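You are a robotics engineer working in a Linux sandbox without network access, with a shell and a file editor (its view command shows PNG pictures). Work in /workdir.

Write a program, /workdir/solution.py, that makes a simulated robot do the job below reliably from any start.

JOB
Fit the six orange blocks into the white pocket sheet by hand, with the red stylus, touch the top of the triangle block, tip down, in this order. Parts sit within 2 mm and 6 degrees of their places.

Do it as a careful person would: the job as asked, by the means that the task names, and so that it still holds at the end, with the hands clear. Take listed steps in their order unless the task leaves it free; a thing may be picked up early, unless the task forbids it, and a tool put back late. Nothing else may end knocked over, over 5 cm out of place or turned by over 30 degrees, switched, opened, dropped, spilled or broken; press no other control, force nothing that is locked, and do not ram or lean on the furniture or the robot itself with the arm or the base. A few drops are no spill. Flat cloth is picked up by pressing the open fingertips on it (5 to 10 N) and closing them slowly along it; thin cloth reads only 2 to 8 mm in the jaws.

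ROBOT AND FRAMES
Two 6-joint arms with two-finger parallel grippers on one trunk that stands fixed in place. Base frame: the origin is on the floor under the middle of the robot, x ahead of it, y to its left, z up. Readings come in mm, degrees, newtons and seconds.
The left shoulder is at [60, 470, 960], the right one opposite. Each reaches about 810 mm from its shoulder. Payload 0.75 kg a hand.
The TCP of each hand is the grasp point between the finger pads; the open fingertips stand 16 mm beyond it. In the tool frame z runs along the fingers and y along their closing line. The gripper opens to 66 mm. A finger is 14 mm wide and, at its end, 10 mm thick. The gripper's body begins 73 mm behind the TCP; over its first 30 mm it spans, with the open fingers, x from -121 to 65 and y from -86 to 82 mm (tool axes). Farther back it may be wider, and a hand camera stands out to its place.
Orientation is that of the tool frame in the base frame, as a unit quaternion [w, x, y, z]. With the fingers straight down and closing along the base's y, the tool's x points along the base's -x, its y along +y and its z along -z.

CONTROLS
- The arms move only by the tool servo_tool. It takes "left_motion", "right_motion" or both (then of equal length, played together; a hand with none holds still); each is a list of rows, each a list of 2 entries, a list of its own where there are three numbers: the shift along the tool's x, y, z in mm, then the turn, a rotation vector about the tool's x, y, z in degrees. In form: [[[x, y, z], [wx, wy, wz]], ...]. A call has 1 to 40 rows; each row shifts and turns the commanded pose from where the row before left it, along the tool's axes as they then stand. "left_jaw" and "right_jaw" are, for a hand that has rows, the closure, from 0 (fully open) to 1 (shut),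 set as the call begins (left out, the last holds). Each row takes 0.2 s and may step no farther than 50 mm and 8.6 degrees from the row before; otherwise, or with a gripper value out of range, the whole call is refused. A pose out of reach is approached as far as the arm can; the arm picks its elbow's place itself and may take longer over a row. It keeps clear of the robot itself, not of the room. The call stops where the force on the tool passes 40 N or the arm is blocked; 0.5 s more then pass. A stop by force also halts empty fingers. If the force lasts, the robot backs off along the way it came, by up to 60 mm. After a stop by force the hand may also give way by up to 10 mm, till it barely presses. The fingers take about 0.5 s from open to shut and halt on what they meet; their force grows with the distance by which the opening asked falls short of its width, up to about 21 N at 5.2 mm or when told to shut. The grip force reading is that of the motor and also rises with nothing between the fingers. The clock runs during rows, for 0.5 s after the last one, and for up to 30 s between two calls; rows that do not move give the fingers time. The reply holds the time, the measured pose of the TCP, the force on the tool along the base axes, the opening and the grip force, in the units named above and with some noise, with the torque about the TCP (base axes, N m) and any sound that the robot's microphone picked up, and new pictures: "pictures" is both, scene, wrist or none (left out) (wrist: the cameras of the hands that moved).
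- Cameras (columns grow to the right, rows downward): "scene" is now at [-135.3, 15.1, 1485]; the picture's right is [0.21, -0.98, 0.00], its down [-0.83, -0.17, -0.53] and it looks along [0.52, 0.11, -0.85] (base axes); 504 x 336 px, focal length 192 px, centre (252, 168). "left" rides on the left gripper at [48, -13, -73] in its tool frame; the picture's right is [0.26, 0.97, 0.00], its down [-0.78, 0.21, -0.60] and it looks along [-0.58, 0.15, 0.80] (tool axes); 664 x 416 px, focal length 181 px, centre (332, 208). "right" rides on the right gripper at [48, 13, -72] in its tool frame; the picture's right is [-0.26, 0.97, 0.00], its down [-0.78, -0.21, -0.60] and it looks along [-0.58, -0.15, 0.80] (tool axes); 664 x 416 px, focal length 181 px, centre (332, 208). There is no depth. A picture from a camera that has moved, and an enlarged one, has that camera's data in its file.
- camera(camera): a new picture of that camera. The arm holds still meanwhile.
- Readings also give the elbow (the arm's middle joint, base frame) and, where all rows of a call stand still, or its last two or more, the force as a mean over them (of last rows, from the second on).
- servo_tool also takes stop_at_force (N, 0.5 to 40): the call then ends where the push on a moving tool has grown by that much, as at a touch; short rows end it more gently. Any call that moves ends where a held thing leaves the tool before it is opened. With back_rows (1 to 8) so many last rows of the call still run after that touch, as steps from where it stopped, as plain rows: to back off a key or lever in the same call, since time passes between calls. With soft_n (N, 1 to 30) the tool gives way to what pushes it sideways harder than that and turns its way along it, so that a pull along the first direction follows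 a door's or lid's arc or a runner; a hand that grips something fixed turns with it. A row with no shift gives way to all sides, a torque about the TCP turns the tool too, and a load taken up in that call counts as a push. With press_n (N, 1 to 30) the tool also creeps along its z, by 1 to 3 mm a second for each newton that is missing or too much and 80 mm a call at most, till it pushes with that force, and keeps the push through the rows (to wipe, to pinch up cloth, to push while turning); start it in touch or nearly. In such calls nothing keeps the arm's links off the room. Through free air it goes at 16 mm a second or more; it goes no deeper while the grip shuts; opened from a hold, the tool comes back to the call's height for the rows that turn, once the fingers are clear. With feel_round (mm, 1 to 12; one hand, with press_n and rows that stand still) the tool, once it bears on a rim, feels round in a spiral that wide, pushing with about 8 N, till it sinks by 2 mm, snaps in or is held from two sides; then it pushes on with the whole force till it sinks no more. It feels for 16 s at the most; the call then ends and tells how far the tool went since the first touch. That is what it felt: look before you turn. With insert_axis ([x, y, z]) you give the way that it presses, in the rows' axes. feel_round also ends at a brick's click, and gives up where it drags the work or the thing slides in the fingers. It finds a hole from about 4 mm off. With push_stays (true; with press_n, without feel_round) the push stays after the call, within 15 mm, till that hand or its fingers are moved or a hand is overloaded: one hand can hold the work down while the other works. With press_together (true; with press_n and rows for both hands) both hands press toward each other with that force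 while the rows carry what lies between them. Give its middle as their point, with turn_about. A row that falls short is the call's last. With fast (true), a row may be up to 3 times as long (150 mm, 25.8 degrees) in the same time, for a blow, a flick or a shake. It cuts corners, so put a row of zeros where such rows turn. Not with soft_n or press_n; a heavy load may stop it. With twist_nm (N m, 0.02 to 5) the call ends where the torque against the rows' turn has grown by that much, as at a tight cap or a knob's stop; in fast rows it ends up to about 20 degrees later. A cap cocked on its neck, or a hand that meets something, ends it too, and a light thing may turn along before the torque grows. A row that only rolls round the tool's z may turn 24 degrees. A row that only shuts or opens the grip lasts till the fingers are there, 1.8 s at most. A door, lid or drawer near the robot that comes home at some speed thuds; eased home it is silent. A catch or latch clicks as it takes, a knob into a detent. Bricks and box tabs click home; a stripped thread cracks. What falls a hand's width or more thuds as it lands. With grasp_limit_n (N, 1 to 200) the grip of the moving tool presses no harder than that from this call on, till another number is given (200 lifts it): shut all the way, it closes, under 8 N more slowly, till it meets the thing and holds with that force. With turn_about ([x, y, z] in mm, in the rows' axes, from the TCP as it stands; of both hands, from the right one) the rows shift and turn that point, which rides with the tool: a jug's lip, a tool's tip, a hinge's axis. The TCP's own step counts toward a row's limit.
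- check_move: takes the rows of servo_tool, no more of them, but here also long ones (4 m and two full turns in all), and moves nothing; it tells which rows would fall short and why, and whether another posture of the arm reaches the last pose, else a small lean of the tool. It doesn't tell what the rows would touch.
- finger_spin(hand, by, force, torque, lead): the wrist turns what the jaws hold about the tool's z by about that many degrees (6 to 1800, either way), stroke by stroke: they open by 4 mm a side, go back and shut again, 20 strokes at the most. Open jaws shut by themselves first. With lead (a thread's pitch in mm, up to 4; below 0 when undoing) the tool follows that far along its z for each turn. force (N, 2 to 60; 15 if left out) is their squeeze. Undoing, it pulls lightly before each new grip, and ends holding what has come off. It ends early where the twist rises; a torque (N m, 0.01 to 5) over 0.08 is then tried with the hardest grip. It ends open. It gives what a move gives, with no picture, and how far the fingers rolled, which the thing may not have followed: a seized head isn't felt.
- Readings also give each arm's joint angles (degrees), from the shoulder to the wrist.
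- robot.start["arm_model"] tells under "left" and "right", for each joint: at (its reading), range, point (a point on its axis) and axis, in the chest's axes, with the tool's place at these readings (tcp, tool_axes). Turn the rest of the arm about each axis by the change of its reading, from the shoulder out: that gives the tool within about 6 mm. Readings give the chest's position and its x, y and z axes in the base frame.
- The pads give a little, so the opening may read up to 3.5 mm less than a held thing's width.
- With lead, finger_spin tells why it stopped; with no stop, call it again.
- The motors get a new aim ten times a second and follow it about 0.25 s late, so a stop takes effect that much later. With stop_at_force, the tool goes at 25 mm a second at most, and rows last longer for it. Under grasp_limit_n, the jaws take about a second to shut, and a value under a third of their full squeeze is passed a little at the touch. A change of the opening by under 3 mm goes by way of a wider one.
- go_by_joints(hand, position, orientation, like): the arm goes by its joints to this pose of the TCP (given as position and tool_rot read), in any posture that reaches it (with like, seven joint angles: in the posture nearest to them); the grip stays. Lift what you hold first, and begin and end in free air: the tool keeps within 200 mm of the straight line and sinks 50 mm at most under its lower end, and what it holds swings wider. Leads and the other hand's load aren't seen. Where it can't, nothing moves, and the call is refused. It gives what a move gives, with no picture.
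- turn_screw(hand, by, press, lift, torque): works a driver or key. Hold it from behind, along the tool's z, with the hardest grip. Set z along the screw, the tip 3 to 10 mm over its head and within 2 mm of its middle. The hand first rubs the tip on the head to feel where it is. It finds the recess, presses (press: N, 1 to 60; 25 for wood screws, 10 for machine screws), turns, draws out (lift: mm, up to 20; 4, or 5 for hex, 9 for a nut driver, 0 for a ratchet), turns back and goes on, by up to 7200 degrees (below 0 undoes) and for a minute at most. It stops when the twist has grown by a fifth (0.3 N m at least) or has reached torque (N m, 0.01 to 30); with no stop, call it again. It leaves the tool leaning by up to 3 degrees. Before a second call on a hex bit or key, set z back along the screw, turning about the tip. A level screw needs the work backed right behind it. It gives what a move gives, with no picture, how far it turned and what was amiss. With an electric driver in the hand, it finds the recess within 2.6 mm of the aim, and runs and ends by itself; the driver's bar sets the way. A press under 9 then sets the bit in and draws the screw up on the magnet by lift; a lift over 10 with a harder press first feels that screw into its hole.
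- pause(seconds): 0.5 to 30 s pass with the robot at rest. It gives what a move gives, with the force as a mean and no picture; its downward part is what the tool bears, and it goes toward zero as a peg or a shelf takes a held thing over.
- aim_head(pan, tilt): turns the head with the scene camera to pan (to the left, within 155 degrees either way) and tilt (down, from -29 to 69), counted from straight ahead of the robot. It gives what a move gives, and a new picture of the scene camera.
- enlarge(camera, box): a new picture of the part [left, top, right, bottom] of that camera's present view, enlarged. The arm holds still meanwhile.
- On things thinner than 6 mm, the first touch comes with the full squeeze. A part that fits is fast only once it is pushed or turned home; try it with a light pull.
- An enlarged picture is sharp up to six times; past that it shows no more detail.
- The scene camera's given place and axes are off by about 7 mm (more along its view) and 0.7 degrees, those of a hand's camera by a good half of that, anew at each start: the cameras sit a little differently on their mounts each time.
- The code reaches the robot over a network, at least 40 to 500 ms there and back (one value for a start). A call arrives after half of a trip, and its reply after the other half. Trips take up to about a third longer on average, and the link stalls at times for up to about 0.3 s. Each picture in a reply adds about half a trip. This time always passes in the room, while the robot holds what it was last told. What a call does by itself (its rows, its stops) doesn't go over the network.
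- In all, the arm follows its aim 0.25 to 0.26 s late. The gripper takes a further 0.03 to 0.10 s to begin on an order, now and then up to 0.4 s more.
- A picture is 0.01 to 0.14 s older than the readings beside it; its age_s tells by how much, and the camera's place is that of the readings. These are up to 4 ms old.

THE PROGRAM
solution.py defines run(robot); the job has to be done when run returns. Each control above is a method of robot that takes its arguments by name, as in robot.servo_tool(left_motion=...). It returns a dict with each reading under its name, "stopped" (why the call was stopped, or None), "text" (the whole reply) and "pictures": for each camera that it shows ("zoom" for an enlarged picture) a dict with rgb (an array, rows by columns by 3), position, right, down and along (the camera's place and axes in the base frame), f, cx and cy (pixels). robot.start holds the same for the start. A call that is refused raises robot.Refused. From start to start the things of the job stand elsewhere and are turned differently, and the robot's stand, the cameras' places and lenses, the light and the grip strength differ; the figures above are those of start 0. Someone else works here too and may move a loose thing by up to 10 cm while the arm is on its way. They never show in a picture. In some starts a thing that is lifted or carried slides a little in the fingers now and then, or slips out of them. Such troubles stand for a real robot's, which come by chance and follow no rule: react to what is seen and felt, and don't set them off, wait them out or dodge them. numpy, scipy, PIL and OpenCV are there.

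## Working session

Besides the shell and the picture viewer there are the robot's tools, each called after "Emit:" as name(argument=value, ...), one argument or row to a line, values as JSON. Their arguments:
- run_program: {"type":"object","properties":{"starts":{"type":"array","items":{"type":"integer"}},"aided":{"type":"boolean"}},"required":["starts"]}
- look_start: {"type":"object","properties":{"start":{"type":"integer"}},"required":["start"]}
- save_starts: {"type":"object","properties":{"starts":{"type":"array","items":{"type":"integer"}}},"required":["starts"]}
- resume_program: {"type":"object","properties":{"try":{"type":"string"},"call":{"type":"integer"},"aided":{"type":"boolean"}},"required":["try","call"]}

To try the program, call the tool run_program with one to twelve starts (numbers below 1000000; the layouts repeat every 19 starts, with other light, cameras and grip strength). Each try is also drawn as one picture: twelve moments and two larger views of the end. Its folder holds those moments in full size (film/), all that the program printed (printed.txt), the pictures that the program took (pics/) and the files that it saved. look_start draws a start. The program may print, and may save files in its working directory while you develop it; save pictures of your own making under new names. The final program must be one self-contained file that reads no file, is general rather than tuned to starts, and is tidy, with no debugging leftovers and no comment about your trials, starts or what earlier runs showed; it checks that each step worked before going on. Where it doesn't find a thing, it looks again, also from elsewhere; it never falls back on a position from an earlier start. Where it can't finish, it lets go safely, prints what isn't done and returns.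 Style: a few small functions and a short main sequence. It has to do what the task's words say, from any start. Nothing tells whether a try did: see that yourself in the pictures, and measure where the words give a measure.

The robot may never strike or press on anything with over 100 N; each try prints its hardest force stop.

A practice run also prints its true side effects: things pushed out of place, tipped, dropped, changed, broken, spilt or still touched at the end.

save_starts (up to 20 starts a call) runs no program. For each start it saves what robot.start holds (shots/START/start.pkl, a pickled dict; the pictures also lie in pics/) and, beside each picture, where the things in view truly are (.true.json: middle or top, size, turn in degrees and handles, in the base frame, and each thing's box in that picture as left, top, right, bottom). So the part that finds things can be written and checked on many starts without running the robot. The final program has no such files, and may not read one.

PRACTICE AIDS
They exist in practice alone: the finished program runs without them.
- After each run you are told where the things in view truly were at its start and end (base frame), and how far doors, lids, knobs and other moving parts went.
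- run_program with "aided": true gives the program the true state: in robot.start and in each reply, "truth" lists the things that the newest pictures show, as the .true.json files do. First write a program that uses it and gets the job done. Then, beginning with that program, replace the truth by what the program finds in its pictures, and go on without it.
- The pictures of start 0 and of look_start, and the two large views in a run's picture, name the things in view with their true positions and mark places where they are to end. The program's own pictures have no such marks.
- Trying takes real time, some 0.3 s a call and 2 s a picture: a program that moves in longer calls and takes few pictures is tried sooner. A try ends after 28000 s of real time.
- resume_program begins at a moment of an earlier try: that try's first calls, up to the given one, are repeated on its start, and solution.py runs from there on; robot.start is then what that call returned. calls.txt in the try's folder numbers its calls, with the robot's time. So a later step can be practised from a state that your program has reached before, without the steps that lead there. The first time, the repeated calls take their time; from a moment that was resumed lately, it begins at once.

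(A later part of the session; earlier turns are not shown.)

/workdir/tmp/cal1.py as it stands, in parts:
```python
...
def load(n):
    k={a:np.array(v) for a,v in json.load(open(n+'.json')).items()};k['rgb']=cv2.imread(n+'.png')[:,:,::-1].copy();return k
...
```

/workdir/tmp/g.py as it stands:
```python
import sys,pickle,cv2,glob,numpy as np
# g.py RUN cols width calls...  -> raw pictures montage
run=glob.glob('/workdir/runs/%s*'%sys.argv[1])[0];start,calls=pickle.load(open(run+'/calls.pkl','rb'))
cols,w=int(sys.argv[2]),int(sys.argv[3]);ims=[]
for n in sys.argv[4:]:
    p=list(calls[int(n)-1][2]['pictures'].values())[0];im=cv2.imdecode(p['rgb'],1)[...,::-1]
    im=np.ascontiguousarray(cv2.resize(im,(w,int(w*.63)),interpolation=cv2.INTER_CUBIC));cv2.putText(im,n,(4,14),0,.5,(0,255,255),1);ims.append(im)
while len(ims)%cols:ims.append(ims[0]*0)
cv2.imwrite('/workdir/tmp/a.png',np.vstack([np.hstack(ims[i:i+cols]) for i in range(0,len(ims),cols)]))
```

Emit:
run_program(
  starts=[10,16],
)

```text
start 10: the program ran to its end; ended at 839 s after 455 calls; force stops 0; side effects: none; picture: runs/039_start10/film.png
truly, at the start (base frame, mm): square block middle [343.0, -83.0, 763.0], turned -82.0 degrees; triangle block middle [266.0, -272.0, 759.0], turned 46.0 degrees; semicircle block middle [272.0, -22.0, 763.0], turned -76.0 degrees; pentagon block middle [342.0, -19.0, 763.0], turned -93.0 degrees; diamond block middle [253.0, -137.0, 763.0], turned 79.0 degrees; trapezoid block middle [432.0, -195.0, 759.0], turned 128.0 degrees; red stylus middle [478.0, -82.0, 808.0], turned -93.0 degrees; stop button rim middle [589.0, -146.0, 854.0], turned to -0.0 degrees (shut 0.0, open 50.0); power switch middle [523.0, -123.0, 805.0], turned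 to 12.0 degrees (shut -12.0, open 12.0); pocket sheet middle [355.0, 145.0, 756.0], turned -90.0 degrees; capture key middle [586.0, -319.0, 776.0], slid to -0.0 (shut 0.0, open 3.0); carrying handle middle [519.0, 115.0, 789.0], turned to -0.0 degrees (shut 0.0, open 90.0); teach key middle [586.0, -353.0, 776.0], slid to -0.0 (shut 0.0, open 3.0); keypad cord middle [582.0, -250.0, 760.0]; right latch lever middle [521.0, -45.0, 822.0], turned to -0.0 degrees (shut 0.0, open 110.0); calibrate key middle [586.0, -387.0, 776.0], slid to -0.0 (shut 0.0, open 3.0)
truly, at the end (base frame, mm): square block middle [319.0, 214.0, 765.0], turned 147.0 degrees; triangle block middle [397.0, 146.0, 765.0], turned 114.0 degrees; semicircle block middle [393.0, 73.0, 765.0], turned -128.0 degrees; pentagon block middle [322.0, 73.0, 765.0], turned -141.0 degrees; diamond block middle [392.0, 214.0, 765.0], turned 143.0 degrees; trapezoid block middle [320.0, 144.0, 765.0], turned 119.0 degrees; red stylus middle [480.0, -83.0, 808.0], turned -98.0 degrees; left latch lever middle [521.0, 275.0, 822.0], turned to -0.0 degrees (shut 0.0, open 110.0); touch pointer middle [535.0, -575.0, 755.0], turned -90.0 degrees; save key middle [586.0, -421.0, 776.0], slid to -0.0 (shut 0.0, open 3.0); calibrate key middle [586.0, -387.0, 776.0], slid to -0.0 (shut 0.0, open 3.0); teach key middle [586.0, -353.0, 776.0], slid to -0.0 (shut 0.0, open 3.0); memory stick middle [594.0, -473.0, 754.0], turned -82.0 degrees; capture key middle [586.0, -319.0, 776.0], slid to -0.0 (shut 0.0, open 3.0); vision keypad middle [600.0, -370.0, 762.0], turned -90.0 degrees; pocket sheet middle [356.0, 144.0, 756.0], turned -90.0 degrees
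truly, parts that move: stop button rim turns from 0 (shut) to 50 (open) degrees: -0 at the start, -0 to -0 on the way, -0 at the end; power switch turns from -12 (shut) to 12 (open) degrees: 12 at the start, 12 to 12 on the way, 12 at the end; capture key slides from 0 (shut) to 3 (open) mm: -0 at the start, -0 to -0 on the way, -0 at the end; carrying handle turns from 0 (shut) to 90 (open) degrees: -0 at the start, -0 to -0 on the way, -0 at the end; teach key slides from 0 (shut) to 3 (open) mm: -0 at the start, -0 to -0 on the way, -0 at the end; right latch lever turns from 0 (shut) to 110 (open) degrees: -0 at the start, -0 to -0 on the way, -0 at the end; calibrate key slides from 0 (shut) to 3 (open) mm: -0 at the start, -0 to -0 on the way, -0 at the end; right latch loop turns from 0 (shut) to 170 (open) degrees: 0 at the start, 0 to 0 on the way, 0 at the end
real time 972 s, calls 455, pictures 185

start 16: the program ran to its end; ended at 662 s after 400 calls; force stops 0; side effects: none; picture: runs/039_start16/film.png
truly, at the start (base frame, mm): square block middle [370.0, -104.0, 763.0], turned -64.0 degrees; triangle block middle [257.0, -147.0, 759.0], turned 34.0 degrees; semicircle block middle [222.0, -24.0, 759.0], turned 37.0 degrees; pentagon block middle [322.0, 39.0, 763.0], turned -165.0 degrees; diamond block middle [300.0, -33.0, 763.0], turned -7.0 degrees; trapezoid block middle [468.0, -187.0, 759.0], turned -172.0 degrees; red stylus middle [474.0, -47.0, 808.0], turned -69.0 degrees; pocket sheet middle [355.0, 195.0, 756.0], turned -90.0 degrees; stop button rim middle [589.0, -96.0, 854.0], turned to -0.0 degrees (shut 0.0, open 50.0); power switch middle [523.0, -73.0, 805.0], turned to 12.0 degrees (shut -12.0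, open 12.0); carrying handle middle [519.0, 165.0, 789.0], turned to -0.0 degrees (shut 0.0, open 90.0); block tray middle [335.0, -33.0, 754.0], turned -91.0 degrees; stylus stand middle [474.0, -47.0, 772.0], turned -69.0 degrees; right latch lever middle [521.0, 5.0, 822.0], turned to -0.0 degrees (shut 0.0, open 110.0); capture key middle [586.0, -269.0, 776.0], slid to -0.0 (shut 0.0, open 3.0); left latch lever middle [521.0, 325.0, 822.0], turned to -0.0 degrees (shut 0.0, open 110.0)
truly, at the end (base frame, mm): square block middle [319.0, 265.0, 765.0], turned 57.0 degrees; triangle block middle [387.0, 199.0, 765.0], turned -126.0 degrees; semicircle block middle [393.0, 125.0, 765.0], turned -128.0 degrees; pentagon block middle [320.0, 124.0, 765.0], turned -142.0 degrees; diamond block middle [391.0, 265.0, 765.0], turned -38.0 degrees; trapezoid block middle [319.0, 195.0, 765.0], turned -62.0 degrees; red stylus middle [474.0, -47.0, 808.0], turned -69.0 degrees; left latch lever middle [521.0, 325.0, 822.0], turned to -0.0 degrees (shut 0.0, open 110.0); left latch loop middle [521.0, 325.0, 809.0], turned to 0.0 degrees (shut 0.0, open 170.0); touch pointer middle [535.0, -525.0, 755.0], turned -90.0 degrees; pocket sheet middle [355.0, 195.0, 756.0], turned -90.0 degrees; memory stick middle [594.0, -423.0, 754.0], turned -82.0 degrees; vision keypad middle [600.0, -320.0, 762.0], turned -90.0 degrees; carrying handle middle [519.0, 165.0, 789.0], turned to -0.0 degrees (shut 0.0, open 90.0)
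truly, parts that move: stop button rim turns from 0 (shut) to 50 (open) degrees: -0 at the start, -0 to -0 on the way, -0 at the end; power switch turns from -12 (shut) to 12 (open) degrees: 12 at the start, 12 to 12 on the way, 12 at the end; carrying handle turns from 0 (shut) to 90 (open) degrees: -0 at the start, -0 to -0 on the way, -0 at the end; right latch lever turns from 0 (shut) to 110 (open) degrees: -0 at the start, -0 to -0 on the way, -0 at the end; capture key slides from 0 (shut) to 3 (open) mm: -0 at the start, -0 to -0 on the way, -0 at the end; left latch lever turns from 0 (shut) to 110 (open) degrees: -0 at the start, -0 to -0 on the way, -0 at the end; left latch loop turns from 0 (shut) to 170 (open) degrees: 0 at the start, 0 to 0 on the way, 0 at the end; save key slides from 0 (shut) to 3 (open) mm: -0 at the start, -0 to -0 on the way, -0 at the end
real time 796 s, calls 400, pictures 164
```

```bash
cd /workdir; for d in runs/039*; do echo $d; grep -E "STAND UP|TIPPED|TROUBLE|PLAN|strays|LOOKOUT" $d/log.txt | cut -c1-110; done; grep -A16 "TIPPED" runs/039_start10/log.txt | head -30 | cut -c1-120
```

```text
runs/039_start10
[34] STAND UP square right 80.00001670006797
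[62]   square 0.85 [308.45 -93.32 757.99] yaw -107.6 lean 0.1 TIPPED next 0.36
[63] PLAN pentagon left cost 0.3 tilt 0 [314.25  70.95 760.76] 
[98]   square 0.84 [308.44 -93.33 758.04] yaw -107.6 lean 0.1 TIPPED next 0.37
[99] PLAN semicircle left cost 0.5 tilt 0 [387.46  70.2  760.76] 
[126]   square 0.85 [308.45 -93.34 758.02] yaw 72.6 lean 0.1 TIPPED next 0.36
[127] PLAN square right cost 4.2 tilt 0 [293.94 -34.47 765.54] relay
[154] STAND UP diamond right 72.00001761112291
[179]   diamond 0.80 [ 312.21 -133.48  758.48] yaw -133.0 lean 0.0 TIPPED next 0.42
[180] PLAN square left cost 0.1 tilt 0 [316.41 210.67 760.76] 
[207]   diamond 0.83 [ 312.24 -133.5   758.4 ] yaw -132.9 lean 0.0 TIPPED next 0.45
[208] PLAN diamond right cost 4.2 tilt 0 [311.29 -73.56 765.54] relay
[237] STAND UP triangle right 72.00000815661294
[262]   triangle 0.81 [ 289.88 -136.38  758.5 ] yaw 167.4 lean 0.1 TIPPED next 0.7
[263] PLAN diamond left cost 0.5 tilt 0 [387.9  210.54 760.76] 
[290]   triangle 0.90 [ 289.64 -136.99  758.57] yaw 166.6 lean 2.1 TIPPED next 0.38
[291] PLAN triangle right cost 4.6 tilt 0 [313.84 -73.87 765.54] relay
[316]   triangle 0.70 [309.44 -84.2  758.42] yaw 29.7 lean 0.1 TIPPED next 0.41
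[317] PLAN triangle right cost 4.2 tilt 0 [298.14 -34.01 765.54] relay
[343] PLAN triangle left cost 0.2 tilt 0 [387.53 140.54 760.76] 
[375] STAND UP trapezoid right 80.00002292419067
[400]   trapezoid 0.73 [ 309.41 -137.83  757.79] yaw 54.3 lean 0.1 TIPPED next 0
[401] PLAN trapezoid right cost 6.1 tilt 16 [302.36 -33.65 765.54] relay
[427] PLAN trapezoid left cost 0.5 tilt 0 [315.7  140.81 760.76] 
runs/039_start16
[34] STAND UP diamond right 80.00001238328018
[61]   diamond 0.90 [343.73 -46.31 747.73] yaw -152.1 lean 0.0 TIPPED next 0.45
[62] PLAN pentagon left cost 0.1 tilt 0 [321.72 123.26 749.94] 
[88]   diamond 0.90 [343.76 -46.32 747.68] yaw -152.2 lean 0.0 TIPPED next 0.44
[89] PLAN semicircle left cost 1.4 tilt 8 [394.03 123.55 749.94] 
[122]   diamond 0.90 [343.73 -46.3  747.73] yaw -152.1 lean 0.0 TIPPED next 0.37
[123] PLAN diamond right cost 4.2 tilt 0 [360.84   4.73 754.73] relay
[151] PLAN diamond left cost 0.2 tilt 0 [394.66 263.35 749.94] 
[181] STAND UP square right 80.00001942432239
[208]   square 0.90 [348.48 -73.75 747.28] yaw -129.6 lean 0.1 TIPPED next 0.41
[209] PLAN square right cost 4.0 tilt 0 [360.76   4.93 754.73] relay
[237] STAND UP triangle right 72.00001036944343
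[268] PLAN square left cost 0.1 tilt 0 [322.67 263.45 749.94] 
[296] PLAN triangle left cost 0.2 tilt 0 [394.38 193.52 749.94] 
[323] STAND UP trapezoid right 70.00001418531257
[348] PLAN trapezoid left cost 2.0 tilt 8 [322.38 193.53 749.94] 
[375] PLAN trapezoid left cost 0.1 tilt 0 [322.41 193.52 749.94] 
[62]   square 0.85 [308.45 -93.32 757.99] yaw -107.6 lean 0.1 TIPPED next 0.36
[62]   triangle 0.85 [ 262.18 -278.6   753.75] yaw 45.5 lean 0.1  next 0.45
[62]   pentagon 0.81 [334.86 -23.27 758.05] yaw 50.5 lean 0.0  next 0.65
[63]   stylus 0.86 [476.66 -88.67 762.45] [-0.   -0.01  1.  ]
[63] survey: sheet [351.07 140.52 766.76] -90.67 seated [] loose ['diamond', 'pentagon', 'semicircle', 'square', 'trapez
[63]   from [334.86 -23.27 758.05] [0. 0. 1.] [ 1.91  0.62 25.  ]
[63] PLAN pentagon left cost 0.3 tilt 0 [314.25  70.95 760.76] 
[67]   see pentagon 0.84 [ 1.43 -1.29  1.72] [-0.02  0.04  0.04]
[68]    settle 0.53 0.07 [ 0.06  0.19 -0.39 -0.08  0.28 -0.04]
[69]   see pentagon 0.88 [-0.01 -0.15  0.1 ] [ 0.02 -0.04  0.17]
[70]    settle 1.17 1.32 [ 0.   -0.18  0.1  -0.01 -0.29  0.07]
[71]   sunk [ 0.13 -0.08 -0.81]
[72]   gripped gap 36.6 of 38.0 [ 0.33 -0.29 -1.09]
[73]   held pentagon 0.94 gap 36.6 [ 0.11 -0.19 -0.04  0.07 -0.05  0.06]
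[76]   calib left share 0.95 [0.95 0.95 0.95] [-0.71  1.2  -0.1 ] [0.06 0.13 0.03]
[77]   held pentagon 0.82 gap 36.6 [ 0.05 -0.06  0.04 -0.04  0.1  -0.86]
[78]    settle 0.38 0.67 [ 0.04  0.02 -0.19 -0.15  0.24  0.01]
--
[98]   square 0.84 [308.44 -93.33 758.04] yaw -107.6 lean 0.1 TIPPED next 0.37
[98]   triangle 0.77 [ 262.07 -278.41  753.86] yaw 45.6 lean 0.0  next 0.51
[99]   stylus 0.86 [476.07 -88.59 762.95] [-0.   -0.01  1.  ]
[99] survey: sheet [351.93 140.44 766.76] -90.38 seated ['pentagon'] loose ['diamond', 'semicircle', 'square', 'trapezoi
[99]   from [265.1  -25.26 757.95] [0. 0. 1.] [-0.   1.5 25. ]
[99] PLAN semicircle left cost 0.5 tilt 0 [387.46  70.2  760.76] 
[102]   see semicircle 0.81 [-0.66  0.79  1.69] [ 0.04 -0.04 -0.08]
[103]    settle 1.31 0.46 [ 0.05  0.29 -0.48 -0.06  0.16  0.01]
[104]   see semicircle 0.74 [ 0.33 -0.6  -0.38] [ 0.13 -0.01  0.1 ]
[105]    settle 0.59 0.65 [ 0.05 -0.16  0.17  0.02 -0.21 -0.03]
[106]   sunk [0.38 0.   0.08]
[107]   gripped gap 20.9 of 22.0 [ 0.38  0.3  -0.13]
```

```bash
cd /workdir; awk -F'[][]' '$2>=291 && $2<=312' runs/039_start10/log.txt | cut -c1-130; cd tmp; python3 g.py 039_start10 3 500 $(python3 - <<'E'
import pickle
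s,c=pickle.load(open('/workdir/runs/039_start10/calls.pkl','rb'))
print(*[n+1 for n in range(289,317) if c[n][2]['pictures']])
E
)
```

```text
[291]   lying 0.74 [478.06 -88.62 772.7 ] [ 0.98 -0.15 -0.13]
[291]   lying 0.66 [ 585.49 -104.64  762.99] [-0.98  0.15  0.12]
[291]   stylus 0.85 [475.94 -88.55 763.08] [-0.   -0.01  1.  ]
[291] survey: sheet [351.53 140.73 766.76] -90.30 seated ['diamond', 'pentagon', 'semicircle', 'square'] loose ['trapezoid', 'tria
[291]   from [ 289.64 -136.99  758.57] [0. 0. 1.] [ 0.    0.   44.25]
[291] PLAN triangle right cost 4.6 tilt 0 [313.84 -73.87 765.54] relay
[294]   see triangle 0.95 [ 1.84  4.22 -4.63] [-0.21  0.01  2.48]
[295]    settle 0.77 0.07 [-0.06  0.   -0.02 -0.09 -0.05 -0.05]
[296]   see triangle 0.95 [-0.46  0.12  0.04] [ 0.02  0.07 -0.47]
[297]    settle 0.10 0.40 [-0.08 -0.01 -0.08  0.2   0.18 -0.25]
[298]   sunk [-0.38  0.99  0.51]
[299]   gripped gap 16.8 of 18.0 [-0.57  1.09  0.51]
[300]   held triangle 0.97 gap 16.8 [-0.23 -1.46  0.52 -1.15  0.65 -0.18]
[303]   calib right share 0.96 [0.96 0.69 0.66] [ 4.8   5.34 -8.64] [-0.4   0.07  0.13]
[304]   held triangle 0.82 gap 16.8 [ 0.1   0.06 -0.43  0.15 -0.11 -0.01]
[305]    settle 1.78 0.07 [-0.08  0.03  0.11 -0.28  0.03  0.14]
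[306]   pressed 3 [ 0.7  -4.3  -2.89 -0.21 -0.07  0.18]
```

View /workdir/tmp/a.png

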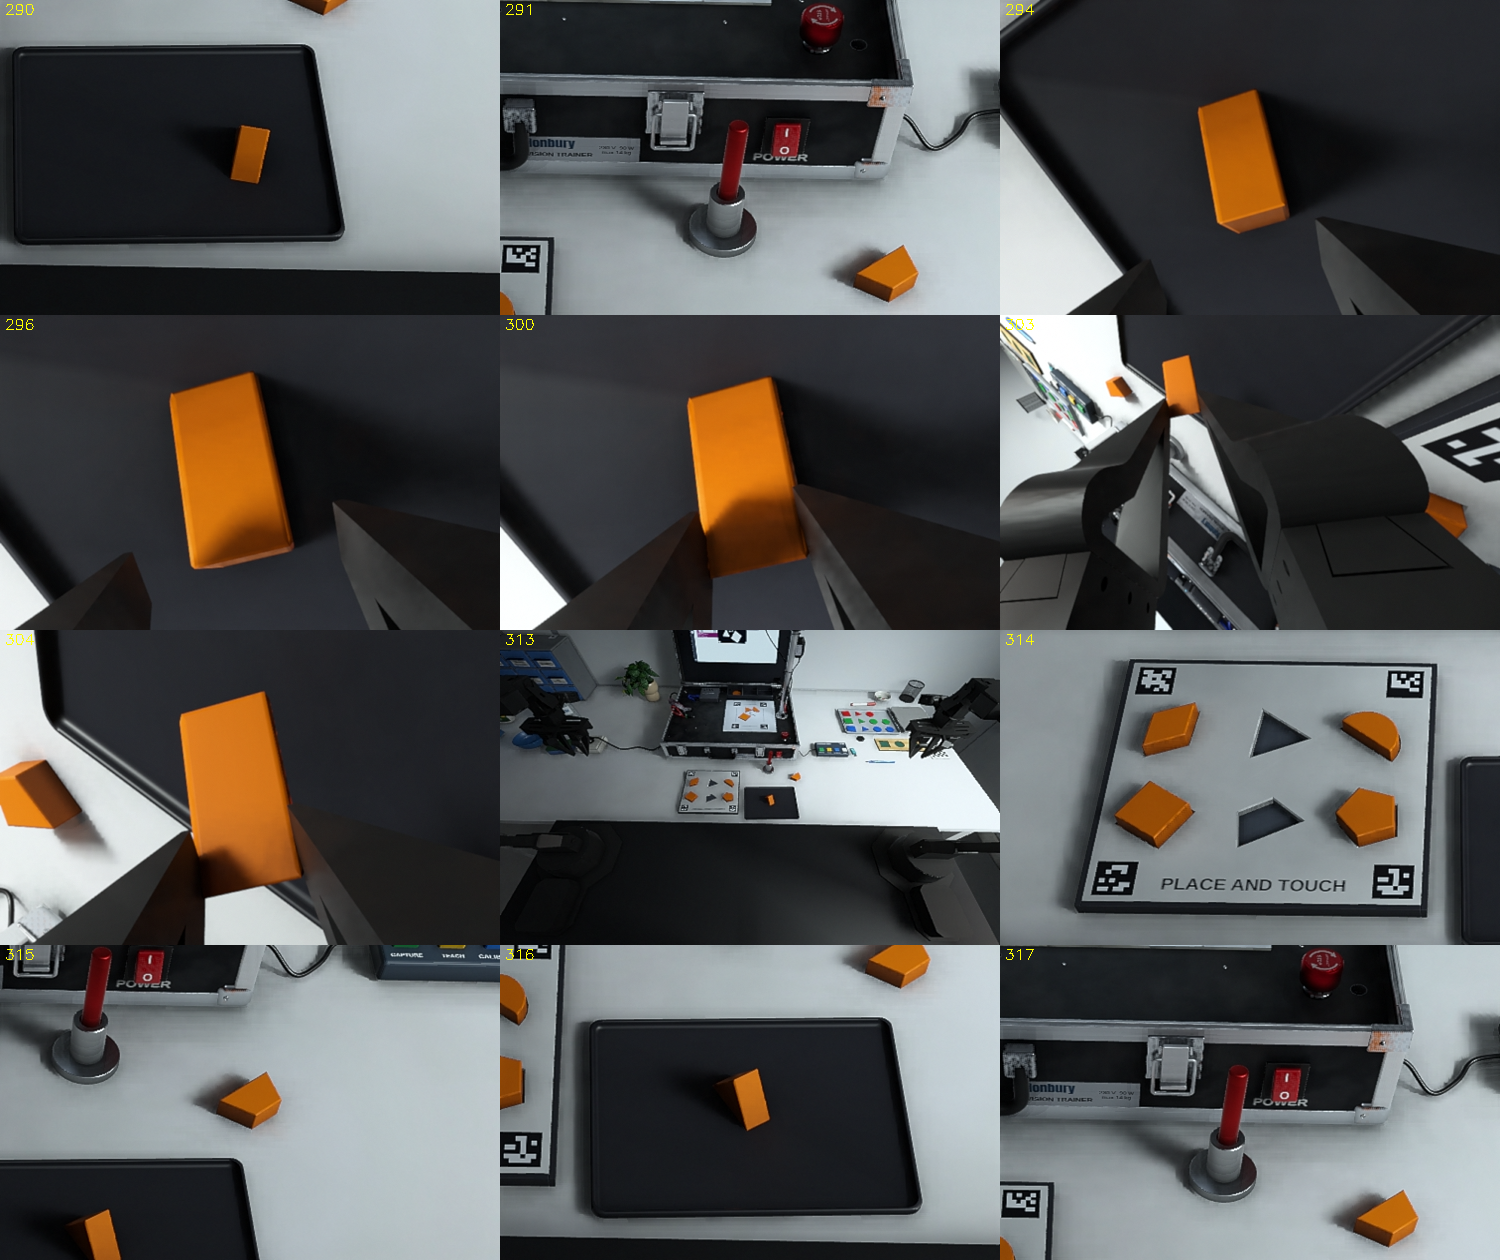

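```bash
cd /workdir; ls; wc -l dev/*.py; cat dev/build.sh; ls runs | tail -20
```

```text
__pycache__
dev
dev_015
dev_016
dev_027
dev_031
dev_034
dev_038
pics
runs
shots
solution.py
start0
tmp
   36 dev/base.py
   42 dev/harness.py
   19 dev/kin.py
  201 dev/p1_geometry.py
  250 dev/p2_vision.py
  216 dev/p3_arm.py
  219 dev/p4_survey.py
  248 dev/p5_plan.py
  362 dev/p6_skills.py
   16 dev/replay.py
    4 dev/t_askew.py
   19 dev/t_body.py
   30 dev/t_drop.py
   20 dev/t_drop2.py
   15 dev/t_funnel.py
   23 dev/t_pad.py
   40 dev/t_tip.py
   32 dev/t_tmp.py
   35 dev/vis0.py
   15 dev/x1.py
 1842 total
#!/bin/bash
cd /workdir/dev
if [ "$1" = final ]; then cat p[1-6]_*.py | grep -v '#D$' > ../solution.py
else cat p[1-6]_*.py $1 harness.py > ../solution.py; fi
python3 -m py_compile ../solution.py && wc -l ../solution.py
034_start48
034_start49
034_start50
034_start51
034_start52
034_start53
034_start54
034_start55
034_start56
035_start47
035_start52
036_start0
037_start1
037_start2
038_start28
038_start47
038_start52
038_start9
039_start10
039_start16
```

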